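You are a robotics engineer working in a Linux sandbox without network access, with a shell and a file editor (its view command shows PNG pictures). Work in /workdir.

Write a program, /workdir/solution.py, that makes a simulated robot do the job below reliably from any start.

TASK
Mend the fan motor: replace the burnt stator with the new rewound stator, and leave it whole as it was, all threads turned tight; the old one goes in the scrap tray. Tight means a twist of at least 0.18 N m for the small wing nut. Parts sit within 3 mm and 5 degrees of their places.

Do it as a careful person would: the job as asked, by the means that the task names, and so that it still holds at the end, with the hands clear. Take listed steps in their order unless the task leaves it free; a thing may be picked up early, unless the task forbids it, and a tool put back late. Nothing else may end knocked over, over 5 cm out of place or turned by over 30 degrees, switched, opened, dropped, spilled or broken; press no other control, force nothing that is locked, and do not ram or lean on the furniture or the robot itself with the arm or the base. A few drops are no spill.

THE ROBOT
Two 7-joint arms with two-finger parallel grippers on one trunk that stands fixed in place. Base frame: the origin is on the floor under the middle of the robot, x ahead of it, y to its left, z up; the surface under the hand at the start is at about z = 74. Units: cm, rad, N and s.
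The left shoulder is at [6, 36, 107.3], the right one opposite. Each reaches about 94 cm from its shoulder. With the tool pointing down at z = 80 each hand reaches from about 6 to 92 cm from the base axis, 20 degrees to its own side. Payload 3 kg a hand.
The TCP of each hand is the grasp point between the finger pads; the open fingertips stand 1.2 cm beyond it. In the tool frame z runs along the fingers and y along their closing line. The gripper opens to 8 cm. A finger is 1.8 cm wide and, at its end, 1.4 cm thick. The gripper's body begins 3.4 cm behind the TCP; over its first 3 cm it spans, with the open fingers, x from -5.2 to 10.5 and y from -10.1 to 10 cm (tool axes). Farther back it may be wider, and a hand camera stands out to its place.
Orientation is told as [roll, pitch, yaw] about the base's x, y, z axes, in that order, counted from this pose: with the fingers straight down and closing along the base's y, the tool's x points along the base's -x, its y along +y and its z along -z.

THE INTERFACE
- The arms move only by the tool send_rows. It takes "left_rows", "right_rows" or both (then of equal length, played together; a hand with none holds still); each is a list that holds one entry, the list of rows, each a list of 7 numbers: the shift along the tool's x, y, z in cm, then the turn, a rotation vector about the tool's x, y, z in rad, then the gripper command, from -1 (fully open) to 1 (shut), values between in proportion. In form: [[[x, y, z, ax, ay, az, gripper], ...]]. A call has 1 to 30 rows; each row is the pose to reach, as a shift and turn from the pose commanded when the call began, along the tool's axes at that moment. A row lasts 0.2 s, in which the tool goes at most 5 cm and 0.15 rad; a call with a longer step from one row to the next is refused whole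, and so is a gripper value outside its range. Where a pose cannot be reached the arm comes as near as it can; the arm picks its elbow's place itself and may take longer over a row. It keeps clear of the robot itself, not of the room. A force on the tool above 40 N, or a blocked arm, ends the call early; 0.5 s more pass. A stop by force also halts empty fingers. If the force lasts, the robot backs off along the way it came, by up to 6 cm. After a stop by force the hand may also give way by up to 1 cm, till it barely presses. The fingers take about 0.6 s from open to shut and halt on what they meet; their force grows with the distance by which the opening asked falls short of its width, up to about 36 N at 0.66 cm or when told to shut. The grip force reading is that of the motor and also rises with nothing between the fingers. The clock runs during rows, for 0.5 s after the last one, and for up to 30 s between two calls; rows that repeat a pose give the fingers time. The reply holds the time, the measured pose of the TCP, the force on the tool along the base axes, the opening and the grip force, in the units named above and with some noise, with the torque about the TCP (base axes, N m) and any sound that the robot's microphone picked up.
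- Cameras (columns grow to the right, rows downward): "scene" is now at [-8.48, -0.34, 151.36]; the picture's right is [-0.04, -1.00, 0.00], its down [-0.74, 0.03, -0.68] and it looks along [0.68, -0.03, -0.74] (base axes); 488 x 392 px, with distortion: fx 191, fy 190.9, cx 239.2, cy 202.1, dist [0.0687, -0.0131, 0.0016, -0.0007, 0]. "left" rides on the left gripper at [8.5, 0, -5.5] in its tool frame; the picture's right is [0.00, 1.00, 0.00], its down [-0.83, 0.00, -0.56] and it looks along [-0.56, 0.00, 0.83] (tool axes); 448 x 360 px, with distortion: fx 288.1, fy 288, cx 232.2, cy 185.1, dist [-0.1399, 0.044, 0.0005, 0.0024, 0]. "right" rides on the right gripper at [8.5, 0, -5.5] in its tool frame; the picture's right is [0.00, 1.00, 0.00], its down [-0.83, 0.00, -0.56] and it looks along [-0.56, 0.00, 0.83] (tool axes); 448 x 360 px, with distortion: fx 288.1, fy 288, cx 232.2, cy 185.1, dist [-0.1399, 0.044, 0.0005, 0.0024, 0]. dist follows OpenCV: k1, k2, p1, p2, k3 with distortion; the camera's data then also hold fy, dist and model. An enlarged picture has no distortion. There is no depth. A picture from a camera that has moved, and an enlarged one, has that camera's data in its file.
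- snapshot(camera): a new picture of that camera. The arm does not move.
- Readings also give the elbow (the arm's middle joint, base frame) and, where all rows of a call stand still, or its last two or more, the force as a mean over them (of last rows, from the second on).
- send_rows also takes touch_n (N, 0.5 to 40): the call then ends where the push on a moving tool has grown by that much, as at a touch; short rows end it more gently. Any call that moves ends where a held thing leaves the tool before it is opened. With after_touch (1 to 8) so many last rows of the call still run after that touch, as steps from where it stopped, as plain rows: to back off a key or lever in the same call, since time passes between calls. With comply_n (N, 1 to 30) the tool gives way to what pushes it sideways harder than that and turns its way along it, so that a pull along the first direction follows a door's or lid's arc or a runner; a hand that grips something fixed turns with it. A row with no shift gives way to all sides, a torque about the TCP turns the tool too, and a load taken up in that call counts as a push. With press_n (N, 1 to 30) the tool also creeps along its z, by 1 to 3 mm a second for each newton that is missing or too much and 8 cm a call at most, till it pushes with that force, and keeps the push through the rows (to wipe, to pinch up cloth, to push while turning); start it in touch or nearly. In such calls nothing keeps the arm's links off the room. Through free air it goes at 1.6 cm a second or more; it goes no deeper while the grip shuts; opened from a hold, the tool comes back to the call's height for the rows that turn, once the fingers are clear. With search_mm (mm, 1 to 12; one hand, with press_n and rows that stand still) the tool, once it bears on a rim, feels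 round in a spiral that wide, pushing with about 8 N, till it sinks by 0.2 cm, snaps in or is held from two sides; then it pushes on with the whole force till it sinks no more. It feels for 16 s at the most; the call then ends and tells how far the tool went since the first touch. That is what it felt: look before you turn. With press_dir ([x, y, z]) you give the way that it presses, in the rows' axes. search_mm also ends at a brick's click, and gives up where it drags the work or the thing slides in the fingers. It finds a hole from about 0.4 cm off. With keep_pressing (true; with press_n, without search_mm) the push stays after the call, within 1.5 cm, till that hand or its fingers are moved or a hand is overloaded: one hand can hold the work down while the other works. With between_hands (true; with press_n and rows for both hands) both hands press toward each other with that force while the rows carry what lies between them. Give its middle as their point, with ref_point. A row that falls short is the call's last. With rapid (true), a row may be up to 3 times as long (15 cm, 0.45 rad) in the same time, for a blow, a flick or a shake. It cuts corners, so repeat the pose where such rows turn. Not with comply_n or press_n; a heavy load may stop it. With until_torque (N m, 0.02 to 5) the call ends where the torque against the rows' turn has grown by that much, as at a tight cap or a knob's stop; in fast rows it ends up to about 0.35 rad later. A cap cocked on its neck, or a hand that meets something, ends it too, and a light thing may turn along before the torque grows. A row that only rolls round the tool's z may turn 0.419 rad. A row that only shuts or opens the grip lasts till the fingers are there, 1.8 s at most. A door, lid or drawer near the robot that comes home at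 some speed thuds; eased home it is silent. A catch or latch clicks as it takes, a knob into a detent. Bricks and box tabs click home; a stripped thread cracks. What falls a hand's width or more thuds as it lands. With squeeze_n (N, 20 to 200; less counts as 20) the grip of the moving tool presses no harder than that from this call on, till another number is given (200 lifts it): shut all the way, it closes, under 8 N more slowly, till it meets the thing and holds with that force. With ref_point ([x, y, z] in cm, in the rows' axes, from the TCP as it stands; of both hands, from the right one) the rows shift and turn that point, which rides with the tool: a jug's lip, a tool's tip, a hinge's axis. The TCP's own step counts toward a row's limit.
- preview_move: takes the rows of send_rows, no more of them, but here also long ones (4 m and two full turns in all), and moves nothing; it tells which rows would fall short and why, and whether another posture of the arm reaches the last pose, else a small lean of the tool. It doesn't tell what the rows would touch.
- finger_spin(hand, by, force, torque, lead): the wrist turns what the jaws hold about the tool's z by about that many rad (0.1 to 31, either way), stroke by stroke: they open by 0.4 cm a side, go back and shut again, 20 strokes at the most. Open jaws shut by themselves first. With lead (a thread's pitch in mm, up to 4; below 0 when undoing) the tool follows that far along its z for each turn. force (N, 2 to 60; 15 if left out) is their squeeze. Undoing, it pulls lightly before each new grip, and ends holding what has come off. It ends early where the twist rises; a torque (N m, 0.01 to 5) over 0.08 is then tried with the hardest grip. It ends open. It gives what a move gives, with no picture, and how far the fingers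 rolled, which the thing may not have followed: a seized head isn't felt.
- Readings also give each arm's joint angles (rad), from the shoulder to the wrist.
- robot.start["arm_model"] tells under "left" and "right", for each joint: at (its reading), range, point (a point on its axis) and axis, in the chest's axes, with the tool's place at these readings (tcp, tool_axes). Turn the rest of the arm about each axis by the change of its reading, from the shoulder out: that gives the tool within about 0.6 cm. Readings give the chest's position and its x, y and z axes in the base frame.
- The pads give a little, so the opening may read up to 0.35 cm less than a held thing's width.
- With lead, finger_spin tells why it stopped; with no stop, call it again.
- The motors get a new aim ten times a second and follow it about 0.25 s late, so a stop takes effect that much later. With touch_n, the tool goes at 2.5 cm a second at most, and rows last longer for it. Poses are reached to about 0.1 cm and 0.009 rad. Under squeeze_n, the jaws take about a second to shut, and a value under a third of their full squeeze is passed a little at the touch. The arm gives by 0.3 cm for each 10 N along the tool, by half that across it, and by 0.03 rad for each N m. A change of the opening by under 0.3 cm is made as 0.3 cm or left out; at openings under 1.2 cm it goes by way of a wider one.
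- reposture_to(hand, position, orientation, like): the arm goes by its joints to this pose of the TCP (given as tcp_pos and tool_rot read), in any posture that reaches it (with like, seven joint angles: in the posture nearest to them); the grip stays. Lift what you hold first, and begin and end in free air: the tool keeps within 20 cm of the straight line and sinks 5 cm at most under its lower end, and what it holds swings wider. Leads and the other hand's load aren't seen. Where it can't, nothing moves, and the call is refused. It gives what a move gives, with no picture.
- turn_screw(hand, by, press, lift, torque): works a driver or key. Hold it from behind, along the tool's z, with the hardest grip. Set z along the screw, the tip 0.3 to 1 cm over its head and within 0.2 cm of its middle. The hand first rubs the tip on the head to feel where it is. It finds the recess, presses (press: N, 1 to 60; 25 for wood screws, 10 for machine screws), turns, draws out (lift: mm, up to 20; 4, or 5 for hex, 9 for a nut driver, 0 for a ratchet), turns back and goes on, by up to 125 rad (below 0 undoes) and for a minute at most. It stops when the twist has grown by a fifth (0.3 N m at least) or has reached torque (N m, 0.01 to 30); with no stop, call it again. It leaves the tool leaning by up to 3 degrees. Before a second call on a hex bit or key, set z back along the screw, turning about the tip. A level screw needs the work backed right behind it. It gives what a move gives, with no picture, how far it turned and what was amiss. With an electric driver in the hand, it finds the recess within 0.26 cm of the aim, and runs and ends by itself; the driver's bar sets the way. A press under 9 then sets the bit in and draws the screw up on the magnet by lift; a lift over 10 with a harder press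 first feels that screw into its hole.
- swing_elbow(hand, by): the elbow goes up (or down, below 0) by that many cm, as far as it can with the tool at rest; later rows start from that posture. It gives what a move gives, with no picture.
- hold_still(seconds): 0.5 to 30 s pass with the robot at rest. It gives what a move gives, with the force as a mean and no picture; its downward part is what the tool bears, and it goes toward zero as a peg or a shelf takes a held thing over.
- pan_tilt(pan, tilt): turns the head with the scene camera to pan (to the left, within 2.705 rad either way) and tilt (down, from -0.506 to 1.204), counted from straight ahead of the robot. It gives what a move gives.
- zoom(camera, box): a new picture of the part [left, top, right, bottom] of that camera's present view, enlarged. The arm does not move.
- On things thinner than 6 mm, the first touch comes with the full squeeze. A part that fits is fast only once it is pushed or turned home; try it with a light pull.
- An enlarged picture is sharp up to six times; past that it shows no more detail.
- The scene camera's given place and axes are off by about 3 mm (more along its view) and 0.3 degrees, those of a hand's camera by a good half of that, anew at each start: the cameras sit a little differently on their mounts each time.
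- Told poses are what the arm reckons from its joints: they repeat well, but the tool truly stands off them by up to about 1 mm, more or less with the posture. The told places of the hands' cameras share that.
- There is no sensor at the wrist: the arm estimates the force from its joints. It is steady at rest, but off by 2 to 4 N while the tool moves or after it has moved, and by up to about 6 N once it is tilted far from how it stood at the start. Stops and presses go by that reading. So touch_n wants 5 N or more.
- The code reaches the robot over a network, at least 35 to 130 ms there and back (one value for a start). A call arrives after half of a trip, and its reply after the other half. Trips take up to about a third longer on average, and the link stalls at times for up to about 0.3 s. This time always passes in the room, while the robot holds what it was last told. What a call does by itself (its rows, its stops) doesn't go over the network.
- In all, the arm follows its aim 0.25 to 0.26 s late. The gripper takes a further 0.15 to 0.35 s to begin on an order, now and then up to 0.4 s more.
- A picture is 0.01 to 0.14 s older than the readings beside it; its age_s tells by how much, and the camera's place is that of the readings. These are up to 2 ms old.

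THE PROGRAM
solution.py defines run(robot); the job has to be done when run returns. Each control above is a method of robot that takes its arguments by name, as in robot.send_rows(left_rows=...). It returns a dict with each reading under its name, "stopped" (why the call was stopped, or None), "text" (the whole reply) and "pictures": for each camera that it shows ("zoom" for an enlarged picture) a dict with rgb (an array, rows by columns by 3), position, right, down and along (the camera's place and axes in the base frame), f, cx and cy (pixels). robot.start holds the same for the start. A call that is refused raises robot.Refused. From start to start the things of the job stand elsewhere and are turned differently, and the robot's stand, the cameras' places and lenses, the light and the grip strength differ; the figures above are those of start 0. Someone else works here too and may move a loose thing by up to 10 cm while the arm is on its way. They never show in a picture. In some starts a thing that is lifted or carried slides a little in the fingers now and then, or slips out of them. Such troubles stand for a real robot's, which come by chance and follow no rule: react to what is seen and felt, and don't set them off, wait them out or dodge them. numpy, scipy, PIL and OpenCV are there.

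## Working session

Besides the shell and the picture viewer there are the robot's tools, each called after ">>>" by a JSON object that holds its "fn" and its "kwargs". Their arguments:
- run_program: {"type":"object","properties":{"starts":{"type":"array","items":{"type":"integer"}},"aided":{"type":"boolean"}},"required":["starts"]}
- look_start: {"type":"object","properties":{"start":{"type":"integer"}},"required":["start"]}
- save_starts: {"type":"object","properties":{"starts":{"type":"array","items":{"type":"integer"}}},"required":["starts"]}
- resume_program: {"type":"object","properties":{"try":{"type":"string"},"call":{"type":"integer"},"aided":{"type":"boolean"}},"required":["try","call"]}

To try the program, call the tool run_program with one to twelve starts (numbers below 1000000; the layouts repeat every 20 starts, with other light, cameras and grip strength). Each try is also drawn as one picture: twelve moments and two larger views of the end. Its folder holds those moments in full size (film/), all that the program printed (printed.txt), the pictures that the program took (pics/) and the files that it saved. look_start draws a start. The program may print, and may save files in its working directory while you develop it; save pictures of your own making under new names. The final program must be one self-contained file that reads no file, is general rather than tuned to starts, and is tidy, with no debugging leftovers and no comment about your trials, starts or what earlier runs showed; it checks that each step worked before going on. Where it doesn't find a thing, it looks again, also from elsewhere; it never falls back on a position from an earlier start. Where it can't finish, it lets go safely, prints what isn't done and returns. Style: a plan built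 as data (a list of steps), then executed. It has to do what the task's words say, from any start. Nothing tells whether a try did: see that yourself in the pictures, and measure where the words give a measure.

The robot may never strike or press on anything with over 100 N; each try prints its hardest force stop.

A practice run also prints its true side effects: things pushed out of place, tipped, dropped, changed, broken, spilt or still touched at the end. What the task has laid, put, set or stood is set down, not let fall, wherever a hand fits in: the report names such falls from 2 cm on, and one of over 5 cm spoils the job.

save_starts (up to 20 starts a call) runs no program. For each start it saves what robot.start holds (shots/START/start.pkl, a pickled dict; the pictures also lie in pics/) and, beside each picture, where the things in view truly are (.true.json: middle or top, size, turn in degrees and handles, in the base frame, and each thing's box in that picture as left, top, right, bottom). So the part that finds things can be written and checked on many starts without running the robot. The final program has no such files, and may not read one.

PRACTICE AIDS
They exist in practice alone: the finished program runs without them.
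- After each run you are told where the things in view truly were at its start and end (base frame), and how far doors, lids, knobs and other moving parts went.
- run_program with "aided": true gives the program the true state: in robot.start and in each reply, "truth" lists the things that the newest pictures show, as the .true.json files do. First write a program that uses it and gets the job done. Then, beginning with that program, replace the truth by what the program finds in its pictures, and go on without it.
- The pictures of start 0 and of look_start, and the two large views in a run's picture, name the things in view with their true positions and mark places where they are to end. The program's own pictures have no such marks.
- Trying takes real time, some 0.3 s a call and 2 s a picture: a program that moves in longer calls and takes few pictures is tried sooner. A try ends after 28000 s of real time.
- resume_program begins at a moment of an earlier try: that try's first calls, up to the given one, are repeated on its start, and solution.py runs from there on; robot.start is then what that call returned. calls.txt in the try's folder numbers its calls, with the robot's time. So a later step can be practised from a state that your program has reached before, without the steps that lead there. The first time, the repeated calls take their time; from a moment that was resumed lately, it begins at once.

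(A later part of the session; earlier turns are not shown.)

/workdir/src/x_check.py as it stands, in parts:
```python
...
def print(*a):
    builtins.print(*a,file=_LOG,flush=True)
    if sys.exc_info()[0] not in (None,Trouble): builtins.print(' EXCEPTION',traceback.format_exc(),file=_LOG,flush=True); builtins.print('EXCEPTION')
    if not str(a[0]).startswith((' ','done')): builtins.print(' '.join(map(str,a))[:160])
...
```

```bash
cd /workdir && sed -n 481,970p src/d_job.py
```

```text
                self.let_go(arm)
        return lost

    def recover(self):
        for thing in self.free_hands():
            self.find(thing)


# ---------------------------------------------------------------- the job

NUTS = ('first nut', 'second nut', 'third nut')
SWING = 95 * DEG
DEEP_GRIP = 1.05


class Job(Bench):
    def __init__(self, robot):
        super().__init__(robot)
        self.turns = dict.fromkeys(NUTS, 0.0)    # how far each nut is off its seat

    # ---- looking round

    def prepare(self):
        for arm in self.arms:
            self.eyes[arm].calibrate()
            arm.shift(up(max(arm.home.p[2] - arm.pose.p[2], 0)))
        self.clear_hands()

    def discover(self, name, kind, support):
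        """Finds a thing that has not been seen yet, resting that high over the bench."""
        thing = Thing(name, kind, upright((55, 0, self.table)))
        self.things.pop(name, None)
        self.clear_hands()
        self.find(thing, self.head, support)
        return self.add(name, kind, upright(level(thing.pose.p) + up(self.table + support), thing.pose.yaw))

    def survey_motor(self):
        self.things, self.places = {'leaflet': self.things['leaflet']}, {}
        cover = self.discover('cover', 'cover', SHAPES['cover'].seat)
        arm = self.look_over(cover.pose.p, 23)
        if not self.measure(arm, cover, Spread(2.5, 2.0, 1, 60)):
            raise Trouble('the cover is not seen from above')
        self.table = cover.pose.p[2] - cover.shape.seat
        motor = upright(level(cover.pose.p) + up(self.table), wrap(cover.pose.yaw, 0, 120 * DEG))
        parts = {'housing': 'housing', 'burnt stator': 'stator', 'bearing': 'bearing', 'thrust ring': 'ring', 'cover': 'cover',
                 'capacitor': 'capacitor', **dict.fromkeys(NUTS, 'nut')}
        for name, kind in parts.items():
            aside = STUD_RADIUS * toward(STUD_ANGLES[NUTS.index(name)]) if kind == 'nut' else 0
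            self.places[name] = upright(aside + up(SHAPES[kind].seat))
            self.add(name, kind, motor @ self.places[name], True).spread = RESTING
        capacitor = self.things['capacitor']
        guesses = [capacitor.pose.turned(turn * DEG) for turn in range(0, 360, 30)]
        score, capacitor.pose = max((self.eyes[arm].fit('capacitor', guess, RESTING, self.others(capacitor)) for guess in guesses), key=first)
        if score < OUTLINES['capacitor'].least:
            raise Trouble('the capacitor is not seen')

    def survey_bench(self):
        self.places.pop('rewound stator', None)
        tray, stator = self.discover('tray', 'tray', 0.0), self.discover('rewound stator', 'stator', 1.0)
        self.inspect(tray, FLAT)
        self.inspect(stator)
        if stator.pose.p[2] > self.table + 0.9:
            self.add('block', 'block', upright(level(stator.pose.p) + up(self.table)))
        self.clear_hands()
        self.places['rewound stator'] = self.places['burnt stator']
        for number, point in enumerate(blobs(self.oddities(self.head, self.others(None))[1], 4, 2)):
            self.add(f'lump {number}', 'lump', upright(point + up(self.table)))

    def note_turn(self, name):
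        """Notes from close by which way a part points, so as to put it back the same way."""
        thing = self.things[name]
        self.approach(thing, self.spots)
        self.places[name] = upright(self.places[name].p, thing.pose.yaw - self.housing.pose.yaw)

    # ---- the wing nuts

    def nut_hand(self, nut):
        """An arm, and the yaw at which its fingers close along the rim of the cover at that stud."""
        place = self.place_of(nut)
        outward = np.arctan2(*(place.p - self.housing.pose.p)[1::-1])
        options = []
        for arm in self.arms:
            for middle in (outward, outward + np.pi):
                poses = [self.wrench_pose(place, middle + turn) for turn in (0, -SWING, SWING)]
                efforts = [self.effort(arm, pose) for pose in poses]
                if max(efforts) < np.inf:
                    options.append((efforts[0] / 4 + norm(level(place.p - arm.shoulder)) / 10, arm, middle, poses))
        for _, arm, middle, poses in sorted(options, key=first):
            if self.reaches(arm, poses):
                return arm, middle
        raise Trouble(f'no hand can work the {nut.name}')

    def see_stud(self, arm, nut, kind, guess, spread, others):
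        """Measures a nut or its bare stud, and learns from it how the motor is turned."""
        pose = self.eyes[arm].measure(kind, guess, spread, others)
        if pose:
            motor = self.housing.pose
            self.move_motor(motor.p, motor.yaw + np.cross(self.place_of(nut).p - motor.p, pose.p - motor.p)[2] / STUD_RADIUS ** 2)
        return pose

    def see_nut(self, arm, nut, middle):
        """Measures a nut on its stud, from a side that shows its wings, and tells how high it sits."""
        heading, turns = nut.pose.yaw, self.turns[nut.name]
        for yaw in sorted(middle + vec(0, -55, 55) * DEG, key=lambda yaw: max(abs(np.cos(yaw - heading)), 0.6)):
            self.travel(arm, hand_pose(self.place_of(nut).p + up(6.2), yaw), nut.shape.opening)
            self.see_motor(arm, SHIFTED)
            pose = self.see_stud(arm, nut, 'nut', upright(self.place_of(nut).p + up(PITCH * turns), heading), SPUN, self.others(nut))
            if pose:
                nut.pose = pose
                self.turns[nut.name] = min(turns + wrap(pose.yaw - heading, 0, np.pi) / (2 * np.pi), THREAD) if turns else 0.0
                return pose.p[2] - self.table
        self.find(nut)
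        raise Trouble(f'the {nut.name} is not seen on its stud')

    def crank(self, arm, nut, yaw, angle):
        """Runs the nut along its thread, with the shut fingers circling the stud behind a wing."""
        way, stud = np.sign(angle), nut.pose.p
        wing = wrap(nut.pose.yaw, 0, np.pi)
        start, end = wing - way * 90 * DEG, wing + angle - way * 60 * DEG
        path = []
        for phase in np.linspace(start, end, int(abs(end - start) / (30 * DEG)) + 2):
            radii = np.linspace(1, 3.2, 111)
            beyond = np.maximum(radii[:, None] * abs(toward(phase - yaw))[:2] - (0.9, 1.4), 0)
            radius = radii[np.argmax(norm(beyond) >= 1.0)]
            rise = NUT_SEAT + PITCH * np.clip(self.turns[nut.name] + (phase - start) / (2 * np.pi), 0, THREAD)
            path.append(hand_pose(level(stud) + radius * toward(phase) + up(self.table + rise + 2.05), yaw))
        arm.opening = 0
        arm.go(path[0].moved(up(4.5)))
        arm.go(path[0], 1.2)
        self.turns[nut.name] = min(self.turns[nut.name] + angle / (2 * np.pi), THREAD)
        nut.pose = upright(level(stud) + up(path[-1].p[2] - 2.05), wing + angle)
        arm.follow(path[1:] + [path[-1], path[-1].moved(up(2))])

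    def wrench_pose(self, nut_pose, yaw):
        """The fingers flat on the wings, with the hand leaning outward so that it swings over the shaft."""
        outward = level(nut_pose.p - self.housing.pose.p)
        lean = spin(8 * DEG * np.cross(up(1), outward / norm(outward)))
        return Pose(nut_pose.p + up(1.3), lean) @ hand_pose(up(0.85), yaw)

    def wrench(self, name, angle, step, limit=np.inf):
        """Turns the nut in steps, by that angle or till the twist reaches the limit. Tells whether it did reach it."""
        nut, way = self.things[name], np.sign(angle)
        arm, middle = self.nut_hand(nut)
        self.see_nut(arm, nut, middle)
        idle, twists, rest = [], [], abs(angle)
        while rest > 0:
            yaw = wrap(nut.pose.yaw, middle - way * (SWING - 90 * DEG), np.pi)
            grip = self.wrench_pose(nut.pose, yaw)
            if not idle:
                for turn in (24, 16, 8, 0):
                    arm.follow(arm.route(arm.pose, self.wrench_pose(nut.pose, yaw + way * turn * DEG).moved(up(2 + turn / 16)), 4, 8 * DEG)[1:])
                    idle.append(arm.twist)
            arm.follow(arm.route(arm.pose, grip, 0.8, 8 * DEG)[1:])
            arm.settle(grip, 0.07)
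            arm.set_fingers(0)
            if not 0.15 < arm.width < 1.0:
                raise Trouble(f'the fingers do not lie flat on the {name}')
            stroke = min(rest, SWING - way * (yaw - middle))
            for turn in np.linspace(0, stroke, max(int(np.ceil(stroke / step - 0.01)), 1) + 1)[1:]:
                pose = self.wrench_pose(nut.pose, yaw + way * turn)
                arm.follow(arm.route(arm.pose, pose, 1, 8 * DEG)[1:] + [pose])
                twists.append(-way * (arm.twist - np.mean(idle)))
                tight = twists[-1] > limit + 0.25 or sum(twists[-3:]) > 3 * limit
                if tight:
                    break
            nut.pose = upright(nut.pose.p, yaw + way * turn)
            self.turns[name] += way * turn / (2 * np.pi)
            arm.set_fingers(nut.shape.opening)
            rest = 0 if tight else rest - stroke
        arm.shift(up(2.5))
        return tight

    def slacken(self, name):
        self.wrench(name, 120 * DEG, 60 * DEG)

    def unscrew(self, name):
        nut = self.things[name]
        if not nut.mounted:
            return self.take_off(name)
        arm, middle = self.nut_hand(nut)
        height = self.see_nut(arm, nut, middle)
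        for _ in range(3):
            turns = np.ceil(max(THREAD - self.turns[name], (NUT_FREE - height) / PITCH, 2))
            self.crank(arm, nut, middle, 2 * np.pi * turns + (middle + 70 * DEG - nut.pose.yaw) % np.pi)
            height = self.see_nut(arm, nut, middle)
            yaw = wrap(nut.pose.yaw + 90 * DEG, middle, np.pi)
            if height > NUT_FREE - 0.2 and abs(yaw - middle) < 60 * DEG:
                self.pick_up(arm, nut, nut.pose.inv() @ hand_pose(nut.pose @ vec(*nut.shape.grip), yaw))
                return self.lay_aside(arm)
        raise Trouble(f'the {name} does not come up its stud')

    def start_nut(self, nut, middle):
        """Sets the nut on the end of its stud."""
        def on_stud(_):
            return [(0.0, upright(self.place_of(nut).p + up(NUT_FREE - NUT_SEAT), middle + turn * DEG)) for turn in (-145, 35)]

        arm, hold, target = self.approach(nut, on_stud)
        self.pick_up(arm, nut, hold)
        height = self.table + STUD_TOP + 0.5
        self.travel(arm, upright(level(target.p) + up(height + 2), target.yaw) @ arm.hold)
        self.see_motor(arm, SHIFTED)
        arm.go(upright(level(self.place_of(nut).p) + up(height + 0.7), target.yaw) @ arm.hold, 1.0)
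        stud = self.see_stud(arm, nut, 'stud', self.place_of(nut), Spread(1.0, 0.15, 0.5, 0), [nut])
        if not stud:
            raise Trouble(f'the stud for the {nut.name} is not seen')
        seat = upright(level(stud.p) + up(target.p[2]), target.yaw)
        self.line_up(arm, seat, height)
        nut.mounted, self.turns[nut.name] = True, THREAD
        self.lower_onto(arm, seat, 0.1)
        self.release(arm)

    def screw_on(self, name):
        """Puts the nut on and runs it down onto the cover."""
        nut = self.things[name]
        arm, middle = self.nut_hand(nut)
        if not nut.mounted:
            self.start_nut(nut, middle)
        if self.turns[name] > 1:
            if self.see_nut(arm, nut, middle) > NUT_FREE + 0.25:
                nut.mounted = False
                raise Trouble(f'the {name} does not sit on its stud')
            self.crank(arm, nut, middle, -2 * np.pi * (self.turns[name] - 0.5))
        self.wrench(name, -2 * np.pi * max(self.turns[name] - 0.03, 0.02), 25 * DEG, 0.2)

    def tighten(self, name):
        if not self.wrench(name, -6 * np.pi, 6 * DEG, 0.3):
            raise Trouble(f'the {name} does not come tight')
        if self.things[name].pose.p[2] > self.table + NUT_SEAT + 0.35:
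            raise Trouble(f'the {name} is tight above its seat')

    # ---- the bearing

    def slide(self, arm, bearing, poses, **options):
        """Moves the bearing along the shaft, and sees how far it has followed the fingers."""
        arm.load = None
        try:
            stopped = arm.send(poses, **options)
        except Trouble:
            stopped = True
        if self.grips_now(arm, bearing):
            bearing.pose = upright((arm.pose @ arm.hold.inv()).p, bearing.pose.yaw)
        if not self.measure(arm, bearing, SLIDING):
            raise Trouble('the bearing is not seen on the shaft')
        arm.hold = bearing.pose.inv() @ arm.pose
        return stopped

    def regrip(self, arm, bearing, height):
        arm.ease()
        arm.set_fingers(bearing.shape.opening)
        self.shut_on(arm, bearing, hand_pose(bearing.pose.p + up(height), arm.pose.yaw, LEAN))

    def stator_hangs(self, arm):
        """Whether the stator has come up with the bearing: as felt, and as seen while the shaft's end is in view."""
        seat = self.place_of(self.things['burnt stator'])
        if abs(arm.force[2]) > 4.5 or not 8 < arm.pose.p[2] - seat.p[2] < SHAFT_TOP:
            return arm.force[2] < -4.5
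        pose = self.eyes[arm].measure('shaft', seat, SHAFT, [])
        return not pose or pose.p[2] > seat.p[2] + 0.4

    def draw_up(self, arm, bearing):
        """Works the bearing up with quick twists to and fro, under which it drags with less than the stator's weight."""
        axis, yaw = level(arm.pose.p), arm.pose.yaw
        for _ in range(60):
            start = hand_pose(axis + up(arm.pose.p[2]), yaw, LEAN)
            turns = [12 * DEG, -12 * DEG] * 13 + [0, 0]
            self.slide(arm, bearing, [start.moved(up(0.025 * k)).turned(turn) for k, turn in enumerate(turns)], rapid=True)
            for _ in range(40):
                if not self.stator_hangs(arm):
                    break
                self.slide(arm, bearing, [arm.pose.moved(up(-0.12))])
            if self.grips_now(arm, bearing) and bearing.pose.p[2] > self.table + bearing.shape.entry + 0.3:
                bearing.mounted = False
                return arm.take(bearing)
            if not self.grips_now(arm, bearing) or arm.hold.p[2] > DEEP_GRIP + 0.4:
                self.regrip(arm, bearing, DEEP_GRIP)
        raise Trouble('the bearing does not come off')

    def pull_off(self, name):
        """Takes the bearing deep between the fingers, from a side that leaves room for twisting between the studs."""
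        bearing = self.things[name]
        if not bearing.mounted:
            return self.take_off(name)
        self.see_motor(self.look_over(bearing.pose.p, 21))
        terrain = self.terrain(1.2, [bearing, self.things['burnt stator'], self.housing])
        for arm in sorted(self.arms, key=lambda arm: norm(arm.shoulder - bearing.pose.p)):
            pull = hand_pose(bearing.pose.p + up(DEEP_GRIP), self.housing.pose.yaw + arm.sign * 86 * DEG, LEAN)
            swung = [pull.turned(turn * DEG) for turn in (-12, 0, 12)]
            if all(terrain.overlap(pose @ HAND_BODY) < 0 for pose in swung) and self.reaches(arm, [pull.moved(up(8)), *swung]):
                break
        else:
            raise Trouble('no hand has room at the bearing')
        hold = bearing.pose.inv() @ pull
        if not self.look_down_on(arm, bearing, hold):
            raise Trouble('the bearing is not where it was')
        self.grasp(arm, bearing, hold)
        self.draw_up(arm, bearing)
        self.lay_aside(arm)

    def start_bearing(self, bearing):
        """Gets the bearing onto the end of the shaft, or a new hold on it where it is on already."""
        if bearing.mounted:
            arm, hold, _ = self.approach(bearing, self.seats)
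            self.grasp(arm, bearing, hold)
            return arm
        arm, _ = self.bring_over_seat(bearing)
        top = self.table + bearing.shape.entry
        arm.shift(up(-1.3), 0.25, touch_n=7)
        if (arm.pose @ arm.hold.inv()).p[2] > top - 0.25:
            arm.press(12, 3, search_mm=3)
        self.check_load(arm)
        if bearing.pose.p[2] > top - 0.25:
            raise Trouble('the bearing does not start on the shaft')
        return arm

    def push_on(self, name):
        """Fits the bearing, which drags on the shaft all the way down."""
        bearing = self.things[name]
        arm = self.start_bearing(bearing)
        seat, axis = self.place_of(bearing).p[2], level(arm.pose.p)
        for _ in range(16):
            before = bearing.pose.p[2]
            goal = Pose(axis + up(arm.pose.p[2] - min(before - seat + 0.7, 1.4)), arm.pose.R)
            stopped = self.slide(arm, bearing, arm.route(arm.pose, goal, 0.4)[1:], touch_n=float(np.clip(28 - arm.force[2], 8, 28)))
            if bearing.pose.p[2] < seat + 0.25 and (stopped or bearing.pose.p[2] > before - 0.1):
                break
            if not self.grips_now(arm, bearing) or arm.hold.p[2] < 1.2:
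                self.regrip(arm, bearing, bearing.shape.grip[2])
        arm.ease()
        arm.take(bearing)
        self.leave_seated(arm)

    # ---- the other parts

    def take_off(self, name, gap=5.5):
        """Lays a part aside. One that has come to lie low, and that far from the motor's axis, may stay there."""
        thing = self.things[name]
        away = norm(level(thing.pose.p - self.housing.pose.p)) - thing.shape.radius
        if thing.mounted or away < gap or thing.pose.p[2] > self.table + 7:
            arm, hold, _ = self.approach(thing, self.spots)
            self.pick_up(arm, thing, hold)
            self.lay_aside(arm)

    def move_clear(self, name):
        """Fetches a part that lies close by the motor, while the open motor leaves the most room for that."""
        self.take_off(name, 13)

    def scrap(self, name):
        stator, tray = self.things[name], self.things['tray']

        def in_tray(_):
            return [(0.0, upright(tray.pose.p + up(0.4), turn * DEG)) for turn in range(0, 360, 15)]

        arm, hold, target = self.approach(stator, in_tray)
        self.pick_up(arm, stator, hold)
        for _ in range(3):
            self.travel(arm, (target @ arm.hold).moved(up(4.5)))
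            if not self.measure(arm, tray, FLAT):
                self.find(tray)
            if norm(level(tray.pose.p - target.p)) < 0.8:
                break
            target = self.target_for_load(arm, in_tray)
            if not target:
                raise Trouble('the hand has no room over the tray')
        self.set_down(arm, target)
        if norm(level(stator.pose.p - tray.pose.p)) > 3.5 or stator.pose.p[2] > self.table + 1.5:
            raise Trouble('the burnt stator is not in the tray')

    def see_axis(self, arm, thing, pose):
        """Measures the bore or the shaft that the thing is to go to, with the hand turned as it will be then."""
        self.travel(arm, Pose(level(pose.p) + up(self.table + 21), pose.R))
        self.see_motor(arm)
        if thing.kind == 'stator':
            return self.housing.pose.p
        shaft = self.eyes[arm].measure('shaft', self.place_of(self.things['rewound stator']), SHAFT, [])
        if not shaft:
            raise Trouble('the shaft is not seen')
        return shaft @ up(SHAFT_TOP)

    def line_up(self, arm, seat, height):
        """Holds the load upright and right over its seat."""
        for _ in range(3):
            goal = Pose(level(seat.p) + up(height), seat.R) @ arm.hold
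            arm.go(goal, 1.0)
            arm.settle(goal)
            self.check_load(arm)
            if norm(level(arm.load.pose.p - seat.p)) < 0.06 and arm.load.pose.gap(seat)[1] < 0.7 * DEG:
                return

    def lower_onto(self, arm, seat, depth):
        """Lowers the load to that height over its seat, feeling for the way in where it meets a rim."""
        for newtons in (10, 12, 16, None):
            short = (arm.pose @ arm.hold.inv()).p[2] - seat.p[2] - depth
            arm.shift(up(-short - 0.25), 0.35, touch_n=7)
            if (arm.pose @ arm.hold.inv()).p[2] < seat.p[2] + depth + 0.2:
                return
            if newtons:
                arm.press(newtons, 3, search_mm=3)
                self.check_load(arm)
        raise Trouble(f'the {arm.load.name} does not go home')

    def bring_over_seat(self, thing):
        arm, hold, target = self.way_for(thing, self.seats)
        axis = self.see_axis(arm, thing, target @ hold)
        arm, hold, target = self.approach(thing, self.seats)
        self.pick_up(arm, thing, hold)
        seat = upright(level(axis) + up(target.p[2]), target.yaw)
        height = self.table + thing.shape.entry + 0.5
        self.travel(arm, Pose(level(seat.p) + up(height + 0.7), seat.R) @ arm.hold)
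        self.line_up(arm, seat, height)
        thing.mounted = True
        return arm, seat

    def leave_seated(self, arm):
        """Lets the load go, and checks that it sits in its place."""
        thing = arm.load
        if not self.release(arm):
            raise Trouble(f'the {thing.name} is not seen in the motor')
        off = thing.pose.p - self.place_of(thing).p
        if abs(off[2]) > 0.3 or norm(level(off)) > 0.5 or thing.pose.tilt > 3 * DEG:
            raise Trouble(f'the {thing.name} does not sit in its place')

    def fit(self, name):
        thing = self.things[name]
        if thing.mounted:
            self.take_off(name)
        arm, seat = self.bring_over_seat(thing)
        self.lower_onto(arm, seat, 0)
        self.leave_seated(arm)

    def lower_loads(self):
        """Sets whatever is still held straight down."""
        for arm in self.arms:
            if arm.load:
                arm.shift(up(self.table - arm.pose.p[2]), 0.5, touch_n=10)
                self.let_go(arm)


# ---------------------------------------------------------------- the plan

PLAN = [
    (Job.prepare,),
    (Job.discover, 'leaflet', 'leaflet', 0.0),
    (Job.survey_motor,),
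    (Job.survey_bench,),
    (Job.note_turn, 'capacitor'),
    (Job.take_off, 'capacitor'),
    *[(Job.slacken, NUTS[k]) for k in (1, 0, 2)],
    *[(Job.unscrew, NUTS[k]) for k in (2, 0, 1)],
    (Job.take_off, 'cover'),
    (Job.take_off, 'thrust ring'),
    (Job.pull_off, 'bearing'),
    (Job.scrap, 'burnt stator'),
    (Job.fit, 'rewound stator'),
    (Job.push_on, 'bearing'),
    (Job.fit, 'thrust ring'),
    *[(Job.move_clear, name) for name in (*NUTS, 'capacitor')],
    (Job.fit, 'cover'),
    *[(Job.screw_on, NUTS[k]) for k in (1, 0, 2)],
    *[(Job.tighten, NUTS[k]) for k in (2, 0, 1, 1, 0, 2)],
    (Job.fit, 'capacitor'),
    (Job.clear_hands,),
]
STAND_DOWN = [(Job.free_hands,), (Job.lower_loads,), (Job.clear_hands,)]


def title(step):
    return ' '.join([step[0].__name__.replace('_', ' '), *step[1:2]])


def attempt(job, step, tries=9):
    for number in range(tries):
        try:
            if number:
                job.recover()
            step[0](job, *step[1:])
            return True
        except (Trouble, ValueError, IndexError, cv2.error) as trouble:
            print(f'{title(step)}: {trouble}')
    return False


def run(robot):
    job = Job(robot)
    for number, step in enumerate(PLAN):
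        if not attempt(job, step):
            for last_step in STAND_DOWN:
                attempt(job, last_step, 1)
            print('Not done: ' + '; '.join(title(step) for step in PLAN[number:]))
            return
        print(f'done: {title(step)}')
```

```bash
cd /workdir && cat src/x_check.py; cat dev/ed.py; cat dev/drop_small.py; cat dev/lk.py; cat dev/ev2.py
```

```text
# ---- development only: logging, comparing with the truth, recording pictures
import pickle, builtins, time, traceback, sys
LIMIT=2000; STOP=None; INJECT={}; KEEP=True
NAMES={'housing':['motor housing'],'capacitor':['clip-on capacitor'],'cover':['top cover'],'ring':['thrust ring'],'bearing':['upper bearing'],'stator':['burnt stator','rewound stator'],'tray':['scrap tray'],'leaflet':['motor leaflet'],'nut':['small wing nut'],'stud':['motor housing'],'shaft':['burnt stator','rewound stator']}
MID={'housing':(0,0,6.0),'stator':(0,0,5.85),'bearing':(0,0,.55),'ring':(0,0,.35),'cover':(0.93,0,2.5),'capacitor':(1.72,0,2.6),'nut':(0,0,.9),'tray':(0,0,1.5),'leaflet':(9.65,0,13.3),'stud':(0,0,0),'shaft':(0,0,5.85)}
LOOKS=[]; LAST={}; NC=[0]; SEEN={}
_LOG=open('log.txt','w')
np.set_printoptions(precision=2,suppress=True,linewidth=200)
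def print(*a):
    builtins.print(*a,file=_LOG,flush=True)
    if sys.exc_info()[0] not in (None,Trouble): builtins.print(' EXCEPTION',traceback.format_exc(),file=_LOG,flush=True); builtins.print('EXCEPTION')
    if not str(a[0]).startswith((' ','done')): builtins.print(' '.join(map(str,a))[:160])
_call=Link.call
def call(self,name,**k):
    NC[0]+=1; r=_call(self,name,**k); LAST['clock']=r.get('clock',LAST.get('clock'))
    if (LAST['clock'] or 0)>LIMIT: raise SystemError('clock')
    if name=='zoom':
        LAST['zoom']=r
        for t in r.get('truth',[]):
            if 'nut' in t['name']: continue
            o=SEEN.get(t['name']); SEEN[t['name']]=t
    if name=='preview_move' and 'every row' not in r['text']: print('      PREVIEW',r['text'][:150])
    if r.get('sound') or 'thud' in r['text'] or 'crack' in r['text']: print('      SOUND',r.get('clock'),[l for l in r['text'].splitlines() if 'sound' in l.lower()])
    return r
Link.call=call
_look=Camera.look
def look(self,points,others=()):
    v=_look(self,points,others); LAST['view']=v
    pic=dict(LAST['zoom']['pictures']['zoom'])
    pic['rgb']=cv2.imencode('.png',pic['rgb'])[1] if KEEP else None
    LOOKS.append(dict(cam=self.name,pic=pic,eye=v.pose.p,screens=[(p.p,p.R,s) for p,s in v.screens],truth=LAST['zoom'].get('truth'),clock=LAST['clock'],tag='look'))
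    return v
Camera.look=look
_locate=locate
def locate(view,outline,guess,spread):
    r=_locate(view,outline,guess,spread); LAST['fit']=r; return r
_scan=scan
def scan(*a):
    r=_scan(*a); LAST['fit']=r; return r
def versus(kind,pose):
    T=[t for t in LAST['zoom'].get('truth') or [] if t['name'] in NAMES[kind]]
    if not T or kind=='stud': return ''
    c=pose@vec(*MID[kind]); t=min(T,key=lambda t:norm(vec(*t['centre'])-c)); 
    if 'foot_top_z' in t: t=dict(t,centre=[*t['centre'][:2],(t['centre'][2]+np.mean(t['foot_top_z']))/2])
    yaw=(t['yaw']+(0 if kind in('nut','capacitor') else 90))*DEG
    dy=wrap(pose.yaw-yaw,0,OUTLINES[kind].period)/DEG if OUTLINES[kind].period and kind!='stator' else 0
    e=c-t['centre']
    return f" ERR {e} yaw {dy:.1f} truetilt {t['tilt']}"+(' BAD' if norm(e)>0.45 else '')
def logged(f,tag):
    def g(self,kind,*a):
        t0=time.process_time(); res=f(self,kind,*a); score,raw=res[0],LAST['fit'][1]; pose=res[1] if score>OUTLINES[kind].least else None; guess=a[0].p if tag=='measure' else a[0]
        LOOKS[-1].update(tag=tag,kind=kind,score=score,p=raw.p,R=raw.R,ok=bool(pose),args=[(x.p,x.R) if isinstance(x,Pose) else vars(x) if isinstance(x,Spread) else x for x in a[:-1] if np.size(x)<100])
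        q=pose or raw
        print(f"   #{len(LOOKS)-1} {LAST['clock']} {self.name[0]} {tag} {kind} {'ok' if pose else 'NONE'} {score:.2f} p={q.p} yaw {q.yaw/DEG:.0f} tilt {raw.tilt/DEG:.1f} d={q.p-guess} {time.process_time()-t0:.1f}s"+(f" w={self.arm.width}" if self.arm else '')+versus(kind,q))
        return res
    return g
Camera.fit=logged(Camera.fit,'measure'); Camera.spot=logged(Camera.spot,'spot')
_calibrate=Camera.calibrate
def calibrate(self):
    o=self.offset; _calibrate(self); print('   calibrate',self.name,f"{LAST['fit'][0]:.2f}",self.offset-o)
Camera.calibrate=calibrate
_send=Arm.send
def send(self,poses,**o):
    try: return _send(self,poses,**o)
    finally:
        r=self.link.readings
        if r['stopped'] or 'press_n' in o: print(f"      {r['clock']} {self.side[0]} {list(o.items())[:1]} p={self.pose.p} yaw={self.pose.yaw/DEG:.1f} F={self.force} w={self.width}",(r['stopped'] or '')[:90])
Arm.send=send
import os,re,zlib
RNG=np.random.default_rng(zlib.crc32(os.getcwd().encode()+str(time.time()).encode())); FUSE={}; TILT=0; SPAN=7.0
_take=Arm.take; _pick=Bench.pick_up
def pick_up(self,arm,thing,hold):
    FUSE.clear()
    if RNG.random()<INJECT.get(thing.kind,0) and not LAST.get('dropped'): FUSE[thing.name]=RNG.uniform(0.6,SPAN)
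    return _pick(self,arm,thing,hold)
Bench.pick_up=pick_up
def truth_near(job,t):
    r=job.link.call('zoom',camera='scene',box=[0,0,488,392]); T=[x for x in r.get('truth') or [] if x['name'] in NAMES[t.kind]]
    return [(np.round(vec(*x['centre'])-job.housing.pose.p,1).tolist(),x['tilt']) for x in T]
_send2=Arm.send
def send(self,poses,**o):
    t=self.load
    if t and t.name in FUSE and not o:
        k=int(FUSE[t.name]/0.2); FUSE[t.name]-=0.2*len(poses)
        if k<len(poses):
            FUSE.clear(); LAST['dropped']=True
            if TILT:
                axis=toward(RNG.uniform(0,7)); _send2(self,poses); at=self.pose
                self.go(Pose(at.p+up(4),spin(TILT*DEG*axis)@at.R),slack=9); rows=self.rows([self.pose]*4); k=0
            else: rows=self.rows(poses[:k+3]+[poses[:k+3][-1]]*3)
            for r in rows[f'{self.side}_rows'][0][k:]: r[6]=1-min(self.load_width+1.0,8)/4
            self.link.call('send_rows',**rows); print(' INJECTED',t.name,'row',k,'of',len(poses),self.pose.p-LAST['job'].housing.pose.p)
            if TILT: self.load=None; self.go(at.moved(up(5)),slack=9); self.load=t
            return _send2(self,[self.pose]*5)
    return _send2(self,poses,**o)
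Arm.send=send
_note=Bench.note_find
def note_find(self,thing,pose):
    _note(self,thing,pose)
    if thing.name in self.places: print(f"  FOUND {thing.name} rel={pose.p-self.housing.pose.p} r={norm(level(pose.p-self.housing.pose.p)):.1f} tilt {pose.tilt/DEG:.0f} mounted {thing.mounted}")
Bench.note_find=note_find
_shut=Bench.shut_on
def shut_on(self,arm,thing,pose,any_width=False):
    try: return _shut(self,arm,thing,pose,any_width)
    finally:
        if any_width: print(f"  ODD {thing.name} tilt {thing.pose.tilt/DEG:.0f} lean {np.arcsin(pose.R[2,0])/DEG:.0f} askew {np.arccos(np.clip(-pose.R[:,2]@thing.pose.R[:,2],-1,1))/DEG:.0f} line {abs(thing.pose.R.T@pose.R[:,1])} w={arm.width}")
Bench.shut_on=shut_on
_rest=Bench.rest
def rest(self,arm):
    p=arm.pose.p; _rest(self,arm)
    if norm(p-arm.pose.p)>1: print('      HOME',arm.side,vec(*arm.read('joint angles')))
Bench.rest=rest
_wrench=Job.wrench; TW=[]
def twist(self):
    TW.append(f"{self.pose.yaw/DEG:.0f}:{self.read('ft_torque')[2]:.2f}"+(f"w{self.width}" if 0.6<self.width<4 else ''))
    return self.read('ft_torque')[2]
Arm.twist=property(twist)
def wrench(self,*a):
    try: return _wrench(self,*a)
    finally: print('   WRENCH',a[0],round(self.turns[a[0]],2),' '.join(TW)); TW.clear()
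Job.wrench=wrench
_choose=Job.choose
def choose(self,thing,targets,ways):
    t0=time.process_time(); way=_choose(self,thing,targets,ways)
    if not way: print('   choose',thing.name,'NO WAY'); return None
    a,h,t=way
    print(f"   choose {thing.name} {a.side} yaw {(thing.pose@h).yaw/DEG:.0f} -> {t.p-level(self.housing.pose.p)} yaw {(t@h).yaw/DEG:.0f} {time.process_time()-t0:.1f}s")
    return a,h,t
Job.choose=choose
_room=Job.first_with_room
def first_with_room(self,thing,options):
    t0=time.process_time(); a,p,o=_room(self,thing,options); print(f"   upright {thing.name} {a.side} p={p.p} yaw {p.yaw/DEG:.0f} lean {np.arcsin(p.R[2,0])/DEG:.0f} open {o:.1f} {time.process_time()-t0:.1f}s"); return a,p,o
Job.first_with_room=first_with_room
_slide=Job.slide
def slide(self,arm,bearing,*a,**k):
    r=_slide(self,arm,bearing,*a,**k); print(f"  SLIDE Fp={arm.force} zp={arm.pose.p[2]:.2f} hold={arm.hold.p[2]:.2f} w={arm.width}"); return r
Job.slide=slide
def state(job):
    return dict(things={n:(t.kind,t.pose.p,t.pose.R,t.mounted) for n,t in job.things.items()},places={n:(p.p,p.R) for n,p in job.places.items()},turns=dict(job.turns),table=job.table,
                room=job.room,offsets=[job.eyes[a].offset for a in job.arms],opening=[a.opening for a in job.arms],calls=NC[0])
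STATE=None; STEPS=None
def run(robot):
    STATES={}; begin=0
    if STATE: robot.start.update(robot.hold_still(seconds=0.5)); robot.start['pictures']={h:robot.snapshot(camera=h)['pictures'][h] for h in('left','right','scene')}
    job=Job(robot); LAST['job']=job
    if STATE:
        begin=STATE['step']; job.places={n:Pose(*v) for n,v in STATE['places'].items()}
        for n,(k,p,R,m) in STATE['things'].items(): job.add(n,k,Pose(p,R),m).spread=RESTING
        job.turns,job.table,job.room=STATE['turns'],STATE['table'],STATE['room']
        for a,o,off in zip(job.arms,STATE['opening'],STATE['offsets']): a.opening=o; job.eyes[a].offset=off
    try:
        for number,step in list(enumerate(STEPS or PLAN))[0 if STEPS else begin:STOP]:
            STATES[number]=dict(state(job),step=number); LAST['dropped']=False
            if not attempt(job,step): [attempt(job,s,1) for s in STAND_DOWN]; print('Not done: '+title(step)); break
            print(f"done: {number} {title(step)} t={job.link.readings['clock']} calls={NC[0]}")
            if step[0] is Job.survey_bench: print('   table',job.table,{n:(*np.round(t.pose.p[:2]).astype(int).tolist(),round(t.pose.yaw/DEG)) for n,t in job.things.items() if not t.mounted})
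        else: STATES[number+1]=dict(state(job),step=number+1)
    except Exception: print('ABORT',traceback.format_exc()[-150:]); print(' ',traceback.format_exc())
    finally: pickle.dump(LOOKS,open('looks.pkl','wb')); pickle.dump(STATES,open('states.pkl','wb'))
A='/workdir/src/a_core.py'; V='/workdir/src/c_vision.py'; J='/workdir/src/d_job.py'; B='/workdir/src/b_shapes.py'; X='/workdir/src/x_check.py'
def sub(f,a,b):
    s=open(f).read(); assert s.count(a)==1,(f,a,s.count(a)); open(f,'w').write(s.replace(a,b))
def block(f,a,b,new):
    """replace from the start of a up to the start of b"""
    s=open(f).read(); assert s.count(a)==1,(f,a,s.count(a)); i=s.index(a); j=s.index(b,i+1); open(f,'w').write(s[:i]+new+s[j:])
def drop(job,name,lo=5,hi=12.5,height=11.5):
    thing=job.things[name]
    if LAST['dropped']:
        arm,hold,_=job.approach(thing,job.seats); job.pick_up(arm,thing,hold); return job.lay_aside(arm)
    arm,hold,_=job.approach(thing,job.seats); job.pick_up(arm,thing,hold)
    for _ in range(30):
        az,r,way=RNG.uniform(0,6.283),RNG.uniform(lo,hi),RNG.choice([-1,1])
        pose=Pose(job.housing.pose.p+(r-way*2)*toward(az)+up(height),thing.pose.R)@arm.hold
        pts=np.vstack([hand_points(8),arm.hold.inv()@thing.underside()]); T=job.terrain(1.0)
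        lift=max(0,*(T.overlap(pose.moved(way*k*toward(az))@pts)+0.8 for k in (0,2,4,6)))
        pose=pose.moved(up(lift))
        if lift<6 and job.effort(arm,pose)<np.inf and job.reaches(arm,[pose,pose.moved(way*6*toward(az))]): break
    job.travel(arm,pose); LAST['dropped']=True
    rows=arm.rows([pose.moved(way*k*toward(az)) for k in (1.5,3,4.5,6,6,6)])
    for row in rows[f'{arm.side}_rows'][0]: row[6]=1-min(arm.load_width+1.2,8)/4
    job.link.call('send_rows',**rows); print(f' INJECTED {name} az {az/DEG:.0f} r {r:.1f} way {way} z {height+lift:.1f}')
    arm.send([arm.pose]*5)
    raise Trouble('not dropped')
"""lk.py run idx... : draw recorded looks with their fits"""
import sys
exec(open('/workdir/dev/data.py').read())
def getview(l):
    pic=dict(l['pic'],rgb=cv2.imdecode(l['pic']['rgb'],1))
    v=View(pic,[(Pose(p,R),s) for p,R,s in l['screens']]); v.pose.p=l['eye']; return v
if __name__=='__main__':
    ims=[]; run=None
    for a in sys.argv[1:]:
        if 'start' in a: run=a; L=load(run); continue
        l=L[int(a)]; v=getview(l)
        ims.append(overlay(v,OUTLINES.get(l.get('kind')),Pose(l['p'],l['R']) if 'kind' in l else None,f"{run[4:]} {a} {l.get('kind','')} {l.get('score',0):.2f}",sc=float(os.environ.get('SC',1)),gain=1.0,col=(0,255,0) if l.get('ok') else (0,0,255)))
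    sheet(ims,int(os.environ.get('COLS',3)),'/tmp/lk.png')
"""re-run recorded measures with the present vision code: ev2.py 'run glob' kinds [mode]"""
import sys,glob,time,collections
exec(open('/workdir/dev/lk.py').read().split("if __name__")[0])
np.set_printoptions(precision=2,suppress=True)
TN={'housing':['motor housing'],'capacitor':['clip-on capacitor'],'cover':['top cover'],'ring':['thrust ring'],'bearing':['upper bearing'],'stator':['burnt stator','rewound stator'],'tray':['scrap tray'],'leaflet':['motor leaflet'],'nut':['small wing nut'],'stud':['motor housing']}
MID={'housing':(0,0,6.0),'stator':(0,0,5.85),'bearing':(0,0,.55),'ring':(0,0,.35),'cover':(0.93,0,2.5),'capacitor':(1.72,0,2.6),'nut':(0,0,.9),'tray':(0,0,1.5),'leaflet':(9.65,0,13.3),'stud':(0,0,0)}
def error(l,kind,pose):
    T=[t for t in l['truth'] or [] if t['name'] in TN[kind]]
    if not T or kind=='stud': return None
    c=pose@vec(*MID[kind]); t=min(T,key=lambda t:norm(vec(*t['centre'])-c))
    z=(t['centre'][2]+np.mean(t['foot_top_z']))/2
    yaw=(t['yaw']+(0 if kind in('nut','capacitor') else 90))*DEG
    dy=wrap(pose.yaw-yaw,0,OUTLINES[kind].period)/DEG if OUTLINES[kind].period and kind!='stator' else 0
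    return c-(*t['centre'][:2],z),dy,t
def spread_of(d):
    return Spread(d['aside'],d['height'],d['tilt']/DEG,d['yaw']/DEG)
if __name__=='__main__':
    R=collections.defaultdict(list); kinds=sys.argv[2].split(',')
    for run in sorted(glob.glob('/workdir/runs/'+sys.argv[1])):
        run=os.path.basename(run)
        for k,l in enumerate(load(run)):
            if l['tag']!='measure' or (l['kind'] not in kinds and kinds!=['all']): continue
            kind=l['kind']; g=Pose(*l['args'][0]); sp=spread_of(l['args'][1]); v=getview(l)
            if kind=='stator': sp.yaw=30*DEG
            if len(sys.argv)>3: exec(sys.argv[3])
            t0=time.process_time(); s,p=locate(v,OUTLINES[kind],g,sp); p=levelled(kind,p); dt=time.process_time()-t0
            e=error(l,kind,p)
            if e is None: R[kind].append((s,0,0,0,dt)); continue
            R[kind].append((s,norm(e[0][:2]),abs(e[0][2]),abs(e[1]),dt))
            if norm(e[0])>0.3 or abs(e[1])>3 or s<OUTLINES[kind].least+0.03: print(run,k,kind,f"{s:.2f} (was {l['score']:.2f})",e[0],f"yaw {e[1]:.1f} tt {e[2]['tilt']} aside {sp.aside} h {sp.height} {dt:.1f}s")
    for kind,r in R.items():
        r=np.array(r); print(kind,len(r),'score min/5%/med',np.percentile(r[:,0],[0,5,50]),'xy,z,yaw 50%',np.median(r[:,1:4],0),'95%',np.percentile(r[:,1:4],95,axis=0),f'time {r[:,4].mean():.2f} max {r[:,4].max():.1f}')
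```

```bash
cd /workdir && cat dev/lg.sh dev/cmp.sh dev/data.py; for d in runs/039_*; do echo $d; grep -h "table" $d/log.txt | cut -c1-300; grep -h HOME $d/log.txt | awk '{$1="";print}' | python3 -c "
import sys,re
import numpy as np
F={}
for l in sys.stdin:
    s=l.split()[0]; j=np.array([float(x) for x in re.findall(r'-?\d+\.\d*',l)])
    if s not in F: F[s]=j; print('  first',s,j); continue
    d=abs(j-F[s]).max()
    print(s[0]+'%.1f'%d,end=' ')
print()
"; done
```

```text
#!/bin/sh
# lg.sh run from-pattern lines [width]
grep -v PREVIEW /workdir/runs/$1/log.txt | sed -e 's/  */ /g' -e 's/\[ /[/g' -e 's/ \]/]/g' -e 's/stopped in row/row/' -e 's/ hand): the force on the tool/)/' -e 's/changed by as much.*/touch/' -e 's/passed its limit at \([0-9]* N\).*/LIMIT \1/' -e "s/\[('\([a-z_]*\)', \([0-9.]*\))\]/\1=\2/" -e 's/ measure / /' -e 's/ [0-9.]*s w=/ w=/' -e 's/truetilt/tt/' | awk -v p="$2" '$0~p{q=1} q' | head -$3 | cut -c1-${4:-170}
#!/bin/sh
# cmp.sh run from-pattern lines : log with runs of NONE looks folded
/workdir/dev/lg.sh $1 "$2" 5000 ${4:-175} | grep -v 'HOME\|SOUND' | awk '/ NONE /{n++; if($0~/ERR/ && $0!~/BAD/) print; else if(n==1) first=$1" "$2; last=$1" "$2; next} {if(n) print "  .."n" NONE "first" - "last; n=0; print}' | head -$3
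"""recorded looks with true poses"""
import sys,pickle,numpy as np,cv2,os
sys.path.insert(0,'/workdir')
_src=''.join(open(f'/workdir/src/{n}.py').read() for n in ('a_core','b_shapes','c_vision') if os.path.exists(f'/workdir/src/{n}.py'))
exec(compile(_src,'src','exec'))
NAMES={'housing':'motor housing','capacitor':'clip-on capacitor','cover':'top cover','thrust ring':'thrust ring','bearing':'upper bearing','burnt stator':'burnt stator','rewound stator':'rewound stator','tray':'scrap tray','block':'stator rest block','leaflet':'motor leaflet'}
RUNS=[f'028_start{s}' for s in (20,21,22,23,24,25,26,27,29,31,32,33)]+['026_start8','026_start10']
def load(run): return pickle.load(open(f'/workdir/runs/{run}/looks.pkl','rb'))
def true_pose(truth,name,kind,near):
    c=[t for t in truth if t['name']==NAMES.get(name,'small wing nut')]
    if not c: return None,None
    t=min(c,key=lambda t:norm(vec(*t['centre'])-near.p))
    p=vec(*t['centre']); yaw=(t['yaw']+90)*DEG
    h={'housing':6.0,'stator':5.85,'bearing':.55,'ring':.35,'cover':2.5,'capacitor':2.6,'nut':.9,'tray':1.5,'block':1.3,'leaflet':13.3}[kind]
    p[2]=(p[2]+np.mean(t['foot_top_z']))/2-h
    if kind=='cover': p-=0.93*toward(yaw)
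    if kind=='capacitor': yaw-=np.pi/2; p-=1.72*toward(yaw)
    if kind=='nut': yaw=wrap(yaw-np.pi/2,near.yaw,np.pi)
    if kind=='leaflet': p-=9.65*toward(yaw)
    return upright(p,yaw),t
def truth_of(l,name=None):
    name=name or l['name']; k,p,R,m=l['things'][name]
    return true_pose(l['truth'],name,k,Pose(p,R))
def proj(pic,P):
    Q=P-pic['position']; z=Q@pic['along']
    return np.stack([pic['cx']+pic['f']*(Q@pic['right'])/z,pic['cy']+pic['f']*(Q@pic['down'])/z],-1)
def rect(pic,O,U,V,ur,vr,size=480,step=0.5,gain=1.0):
    """the picture laid on the plane O+u*U+v*V, with a grid"""
    k=size/(ur[1]-ur[0]); u=np.arange(size)/k+ur[0]; v=vr[1]-np.arange(int((vr[1]-vr[0])*k))/k
    uv=proj(pic,O+u[None,:,None]*U+v[:,None,None]*V).astype(np.float32)
    im=cv2.remap(np.ascontiguousarray(pic['rgb'][...,::-1]),uv[...,0],uv[...,1],cv2.INTER_CUBIC); im=np.clip(im*float(gain),0,255).astype(np.uint8)
    for a in np.arange(np.ceil(ur[0]/step),ur[1]/step)*step:
        cv2.putText(im,f'{a:g}',(int((a-ur[0])*k)-6,im.shape[0]-3),0,0.33,(0,255,255))
        for b in np.arange(np.ceil(vr[0]/step),vr[1]/step)*step:
            cv2.drawMarker(im,(int((a-ur[0])*k),int((vr[1]-b)*k)),(0,255,255),cv2.MARKER_CROSS,3); cv2.putText(im,f'{b:g}',(0,int((vr[1]-b)*k)+4),0,0.33,(0,255,255))
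    return im
def sheet(ims,cols,out):
    H=max(i.shape[0] for i in ims); W=max(i.shape[1] for i in ims); M=np.zeros((H*((len(ims)+cols-1)//cols),W*cols,3),np.uint8)
    for k,i in enumerate(ims): M[k//cols*H:k//cols*H+i.shape[0],k%cols*W:k%cols*W+i.shape[1]]=i
    cv2.imwrite(out,M)
def screens_of(l,name):
    S=[(Pose(l['p'],l['R']),finger_solids(l['width']))]
    for n,(k,p,R,m) in l['things'].items():
        if n!=name and k in OUTLINES and len(OUTLINES[k].solids): S.append((Pose(p,R),OUTLINES[k].solids))
    return S
def overlay(view,outline,pose,label='',sc=1.0,gain=1.3,col=(0,255,0)):
    im=cv2.resize(np.clip(view.rgb[...,::-1]*gain,0,255).astype(np.uint8),None,fx=sc,fy=sc,interpolation=cv2.INTER_CUBIC if sc>1 else cv2.INTER_AREA).copy()
    if pose is not None:
        for u,v in view.edges(outline,pose)[1]: cv2.circle(im,(int(((u+.5)*sc-.5)*8),int(((v+.5)*sc-.5)*8)),7,col,-1,cv2.LINE_AA,3)
    cv2.putText(im,label,(3,14),0,0.45,(0,255,255),1); return im
def calibrated(L):
    """offset of each hand's camera from its TCP, in the camera's axes"""
    out={}
    for k in (0,2):
        T=Pose(L[k]['p'],L[k]['R']); V=[View(L[k+j]['pic']) for j in (0,1)]
        V[1].pose=V[0].pose
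        O=OUTLINES['fingers']; S=Spread(0.5,0.4,0.01,0)
        s,Q=locate(V[:1],O,T,Spread(0.5,0.01,0.01,0)); ray=Q@vec(.9,-4.8,-.5)-V[0].pose.p; m=Matcher(V[1],O,T.p,0.3)
        s,Q=max(((m.slide(Q.moved(ray*k),1)[0],Q.moved(ray*k)) for k in np.arange(-.07,.07,.004)),key=first)
        Q=fine_fit(V,O,Q,T,S); s=m.slide(Q,0)[0]
        out[L[k]['hand']]=(V[0].pose.R.T@(V[0].pose.p-Q.p),s,V,Q)
    return out
def view_of(l,cal,name=None):
    v=View(l['pic'],screens_of(l,name or l['name'])); v.pose=Pose(l['p']+v.pose.R@cal[l['hand']][0],v.pose.R); return v

def undistorted(pic):
    K=np.array([[pic['f'],0,pic['cx']],[0,pic['fy'],pic['cy']],[0,0,1]]); N=K.copy(); N[1,1]=pic['f']
    return dict(pic,rgb=cv2.undistort(pic['rgb'],K,np.array(pic['dist']),None,N),dist=None)
runs/039_start60
   table 73.96293187025557 {'leaflet': (67, -11, 5), 'tray': (53, -37, 0), 'rewound stator': (66, 24, -11), 'block': (66, 24, 0), 'lump 0': (80, -57, 0), 'lump 1': (77, -61, 0), 'lump 2': (85, -57, 0), 'lump 3': (76, 58, 0), 'lump 4': (80, 57, 0)}
  first left [ 0.03 -0.62 -0.14  2.74 -0.1   1.02 -0.04]
  first right [-0.05 -0.62 -0.06  2.75 -0.04  1.02 -0.08]
r0.0 r0.0 l0.0 l0.2 r0.0 r0.1 l0.3 r0.1 r2.4 l0.2 r0.9 r2.4 
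runs/039_start61
   table 73.92631240256834 {'leaflet': (70, 3, -10), 'tray': (54, -22, 0), 'rewound stator': (41, 32, -29), 'lump 0': (56, 41, 0), 'lump 1': (79, 58, 0), 'lump 2': (51, 42, 0), 'lump 3': (77, 63, 0), 'lump 4': (84, 58, 0), 'lump 5': (54, 37, 0), 'lump 6': (59, 45, 0), 'lump 7': (74, 58, 0), 'lump 8'
  first left [-0.01 -0.62 -0.11  2.74 -0.07  1.02 -0.06]
  first right [ 0.05 -0.62 -0.17  2.74 -0.11  1.02 -0.03]
l0.0 r0.0 l0.0 l0.7 l0.8 
runs/039_start62
   table 74.03293563937666 {'leaflet': (74, 9, -6), 'tray': (59, -27, 0), 'rewound stator': (47, 31, -15), 'block': (47, 31, 0), 'lump 0': (81, 59, 0), 'lump 1': (86, 60, 0), 'lump 2': (78, 64, 0), 'lump 3': (76, 58, 0), 'lump 4': (77, -57, 0), 'lump 5': (80, -57, 0), 'lump 6': (90, 61, 0), 'lump 7'
  first left [-0.01 -0.62 -0.1   2.74 -0.07  1.02 -0.06]
  first right [ 0.06 -0.63 -0.17  2.74 -0.12  1.02 -0.02]
l0.0 r0.0 l0.0 l0.5 l2.2 r0.3 l2.3 
runs/039_start63
   table 74.02733921973086 {'leaflet': (81, -5, 5), 'tray': (64, -37, 0), 'rewound stator': (61, 22, 8), 'block': (61, 22, 0), 'lump 0': (81, -60, 0), 'lump 1': (86, -61, 0), 'lump 2': (78, -55, 0), 'lump 3': (91, -63, 0), 'lump 4': (76, -64, 0), 'lump 5': (76, 57, 0), 'lump 6': (80, 57, 0), 'lump 7
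  first left [ 0.01 -0.62 -0.12  2.74 -0.08  1.02 -0.05]
  first right [-0.05 -0.62 -0.07  2.74 -0.04  1.02 -0.08]
r0.0 r0.0 l0.0 l0.2 r0.0 l0.2 r0.4 
runs/039_start64
   table 74.05509907898188 {'leaflet': (82, -5, 3), 'tray': (68, -27, 0), 'rewound stator': (79, 34, 8), 'block': (79, 34, 0), 'lump 0': (80, 61, 0), 'lump 1': (85, 63, 0), 'lump 2': (76, 57, 0), 'lump 3': (90, 64, 0), 'lump 4': (76, -57, 0), 'lump 5': (75, 65, 0), 'lump 6': (80, -57, 0), 'lump 7': 
  first left [-0.04 -0.62 -0.07  2.74 -0.04  1.02 -0.08]
  first right [ 0.04 -0.63 -0.15  2.74 -0.1   1.02 -0.03]
l0.0 r0.0 l0.0 l0.5 r0.4 l0.8 r0.3 l0.8 r0.3 
runs/039_start65
   table 73.98068128467264 {'leaflet': (81, -1, -10), 'tray': (64, -37, 0), 'rewound stator': (65, 19, -25), 'block': (65, 19, 0), 'lump 0': (80, -63, 0), 'lump 1': (86, -64, 0), 'lump 2': (77, -58, 0), 'lump 3': (91, -65, 0), 'lump 4': (76, -67, 0), 'lump 5': (78, 56, 0), 'lump 6': (81, 57, 0), 'lu
  first left [ 0.   -0.62 -0.12  2.74 -0.08  1.02 -0.05]
  first right [-0.07 -0.62 -0.05  2.74 -0.03  1.02 -0.09]
r0.0 r0.0 l0.0 l0.1 r0.1 l0.0 r0.1 l0.3 
runs/039_start66
   table 73.95539408322999 {'leaflet': (71, 1, 6), 'tray': (59, -32, 0), 'rewound stator': (46, 20, -16), 'lump 0': (60, 31, 0), 'lump 1': (79, 59, 0), 'lump 2': (80, -58, 0), 'lump 3': (84, 59, 0), 'lump 4': (84, -59, 0), 'lump 5': (64, 34, 0), 'lump 6': (64, 28, 0), 'lump 7': (56, 28, 0), 'lump 8'
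  first left [-0.03 -0.62 -0.08  2.74 -0.06  1.02 -0.07]
  first right [-0.03 -0.62 -0.09  2.74 -0.06  1.02 -0.07]
l0.0 r0.0 l0.0 l0.3 l0.7 r2.3 
runs/039_start67
   table 74.04812380179318 {'leaflet': (85, 11, -6), 'tray': (69, -27, 0), 'rewound stator': (57, 25, -8), 'block': (57, 25, 0), 'lump 0': (81, 61, 0), 'lump 1': (86, 63, 0), 'lump 2': (77, 57, 0), 'lump 3': (91, 65, 0), 'lump 4': (77, -57, 0), 'lump 5': (76, 65, 0), 'lump 6': (81, -57, 0), 'lump 7'
  first left [-0.03 -0.62 -0.09  2.74 -0.06  1.02 -0.07]
  first right [ 0.04 -0.62 -0.15  2.74 -0.1   1.02 -0.04]
l0.0 r0.0 l0.0 l0.2 r0.0 l0.2 r2.4 l0.7 r2.3 l0.9 r2.3 
```

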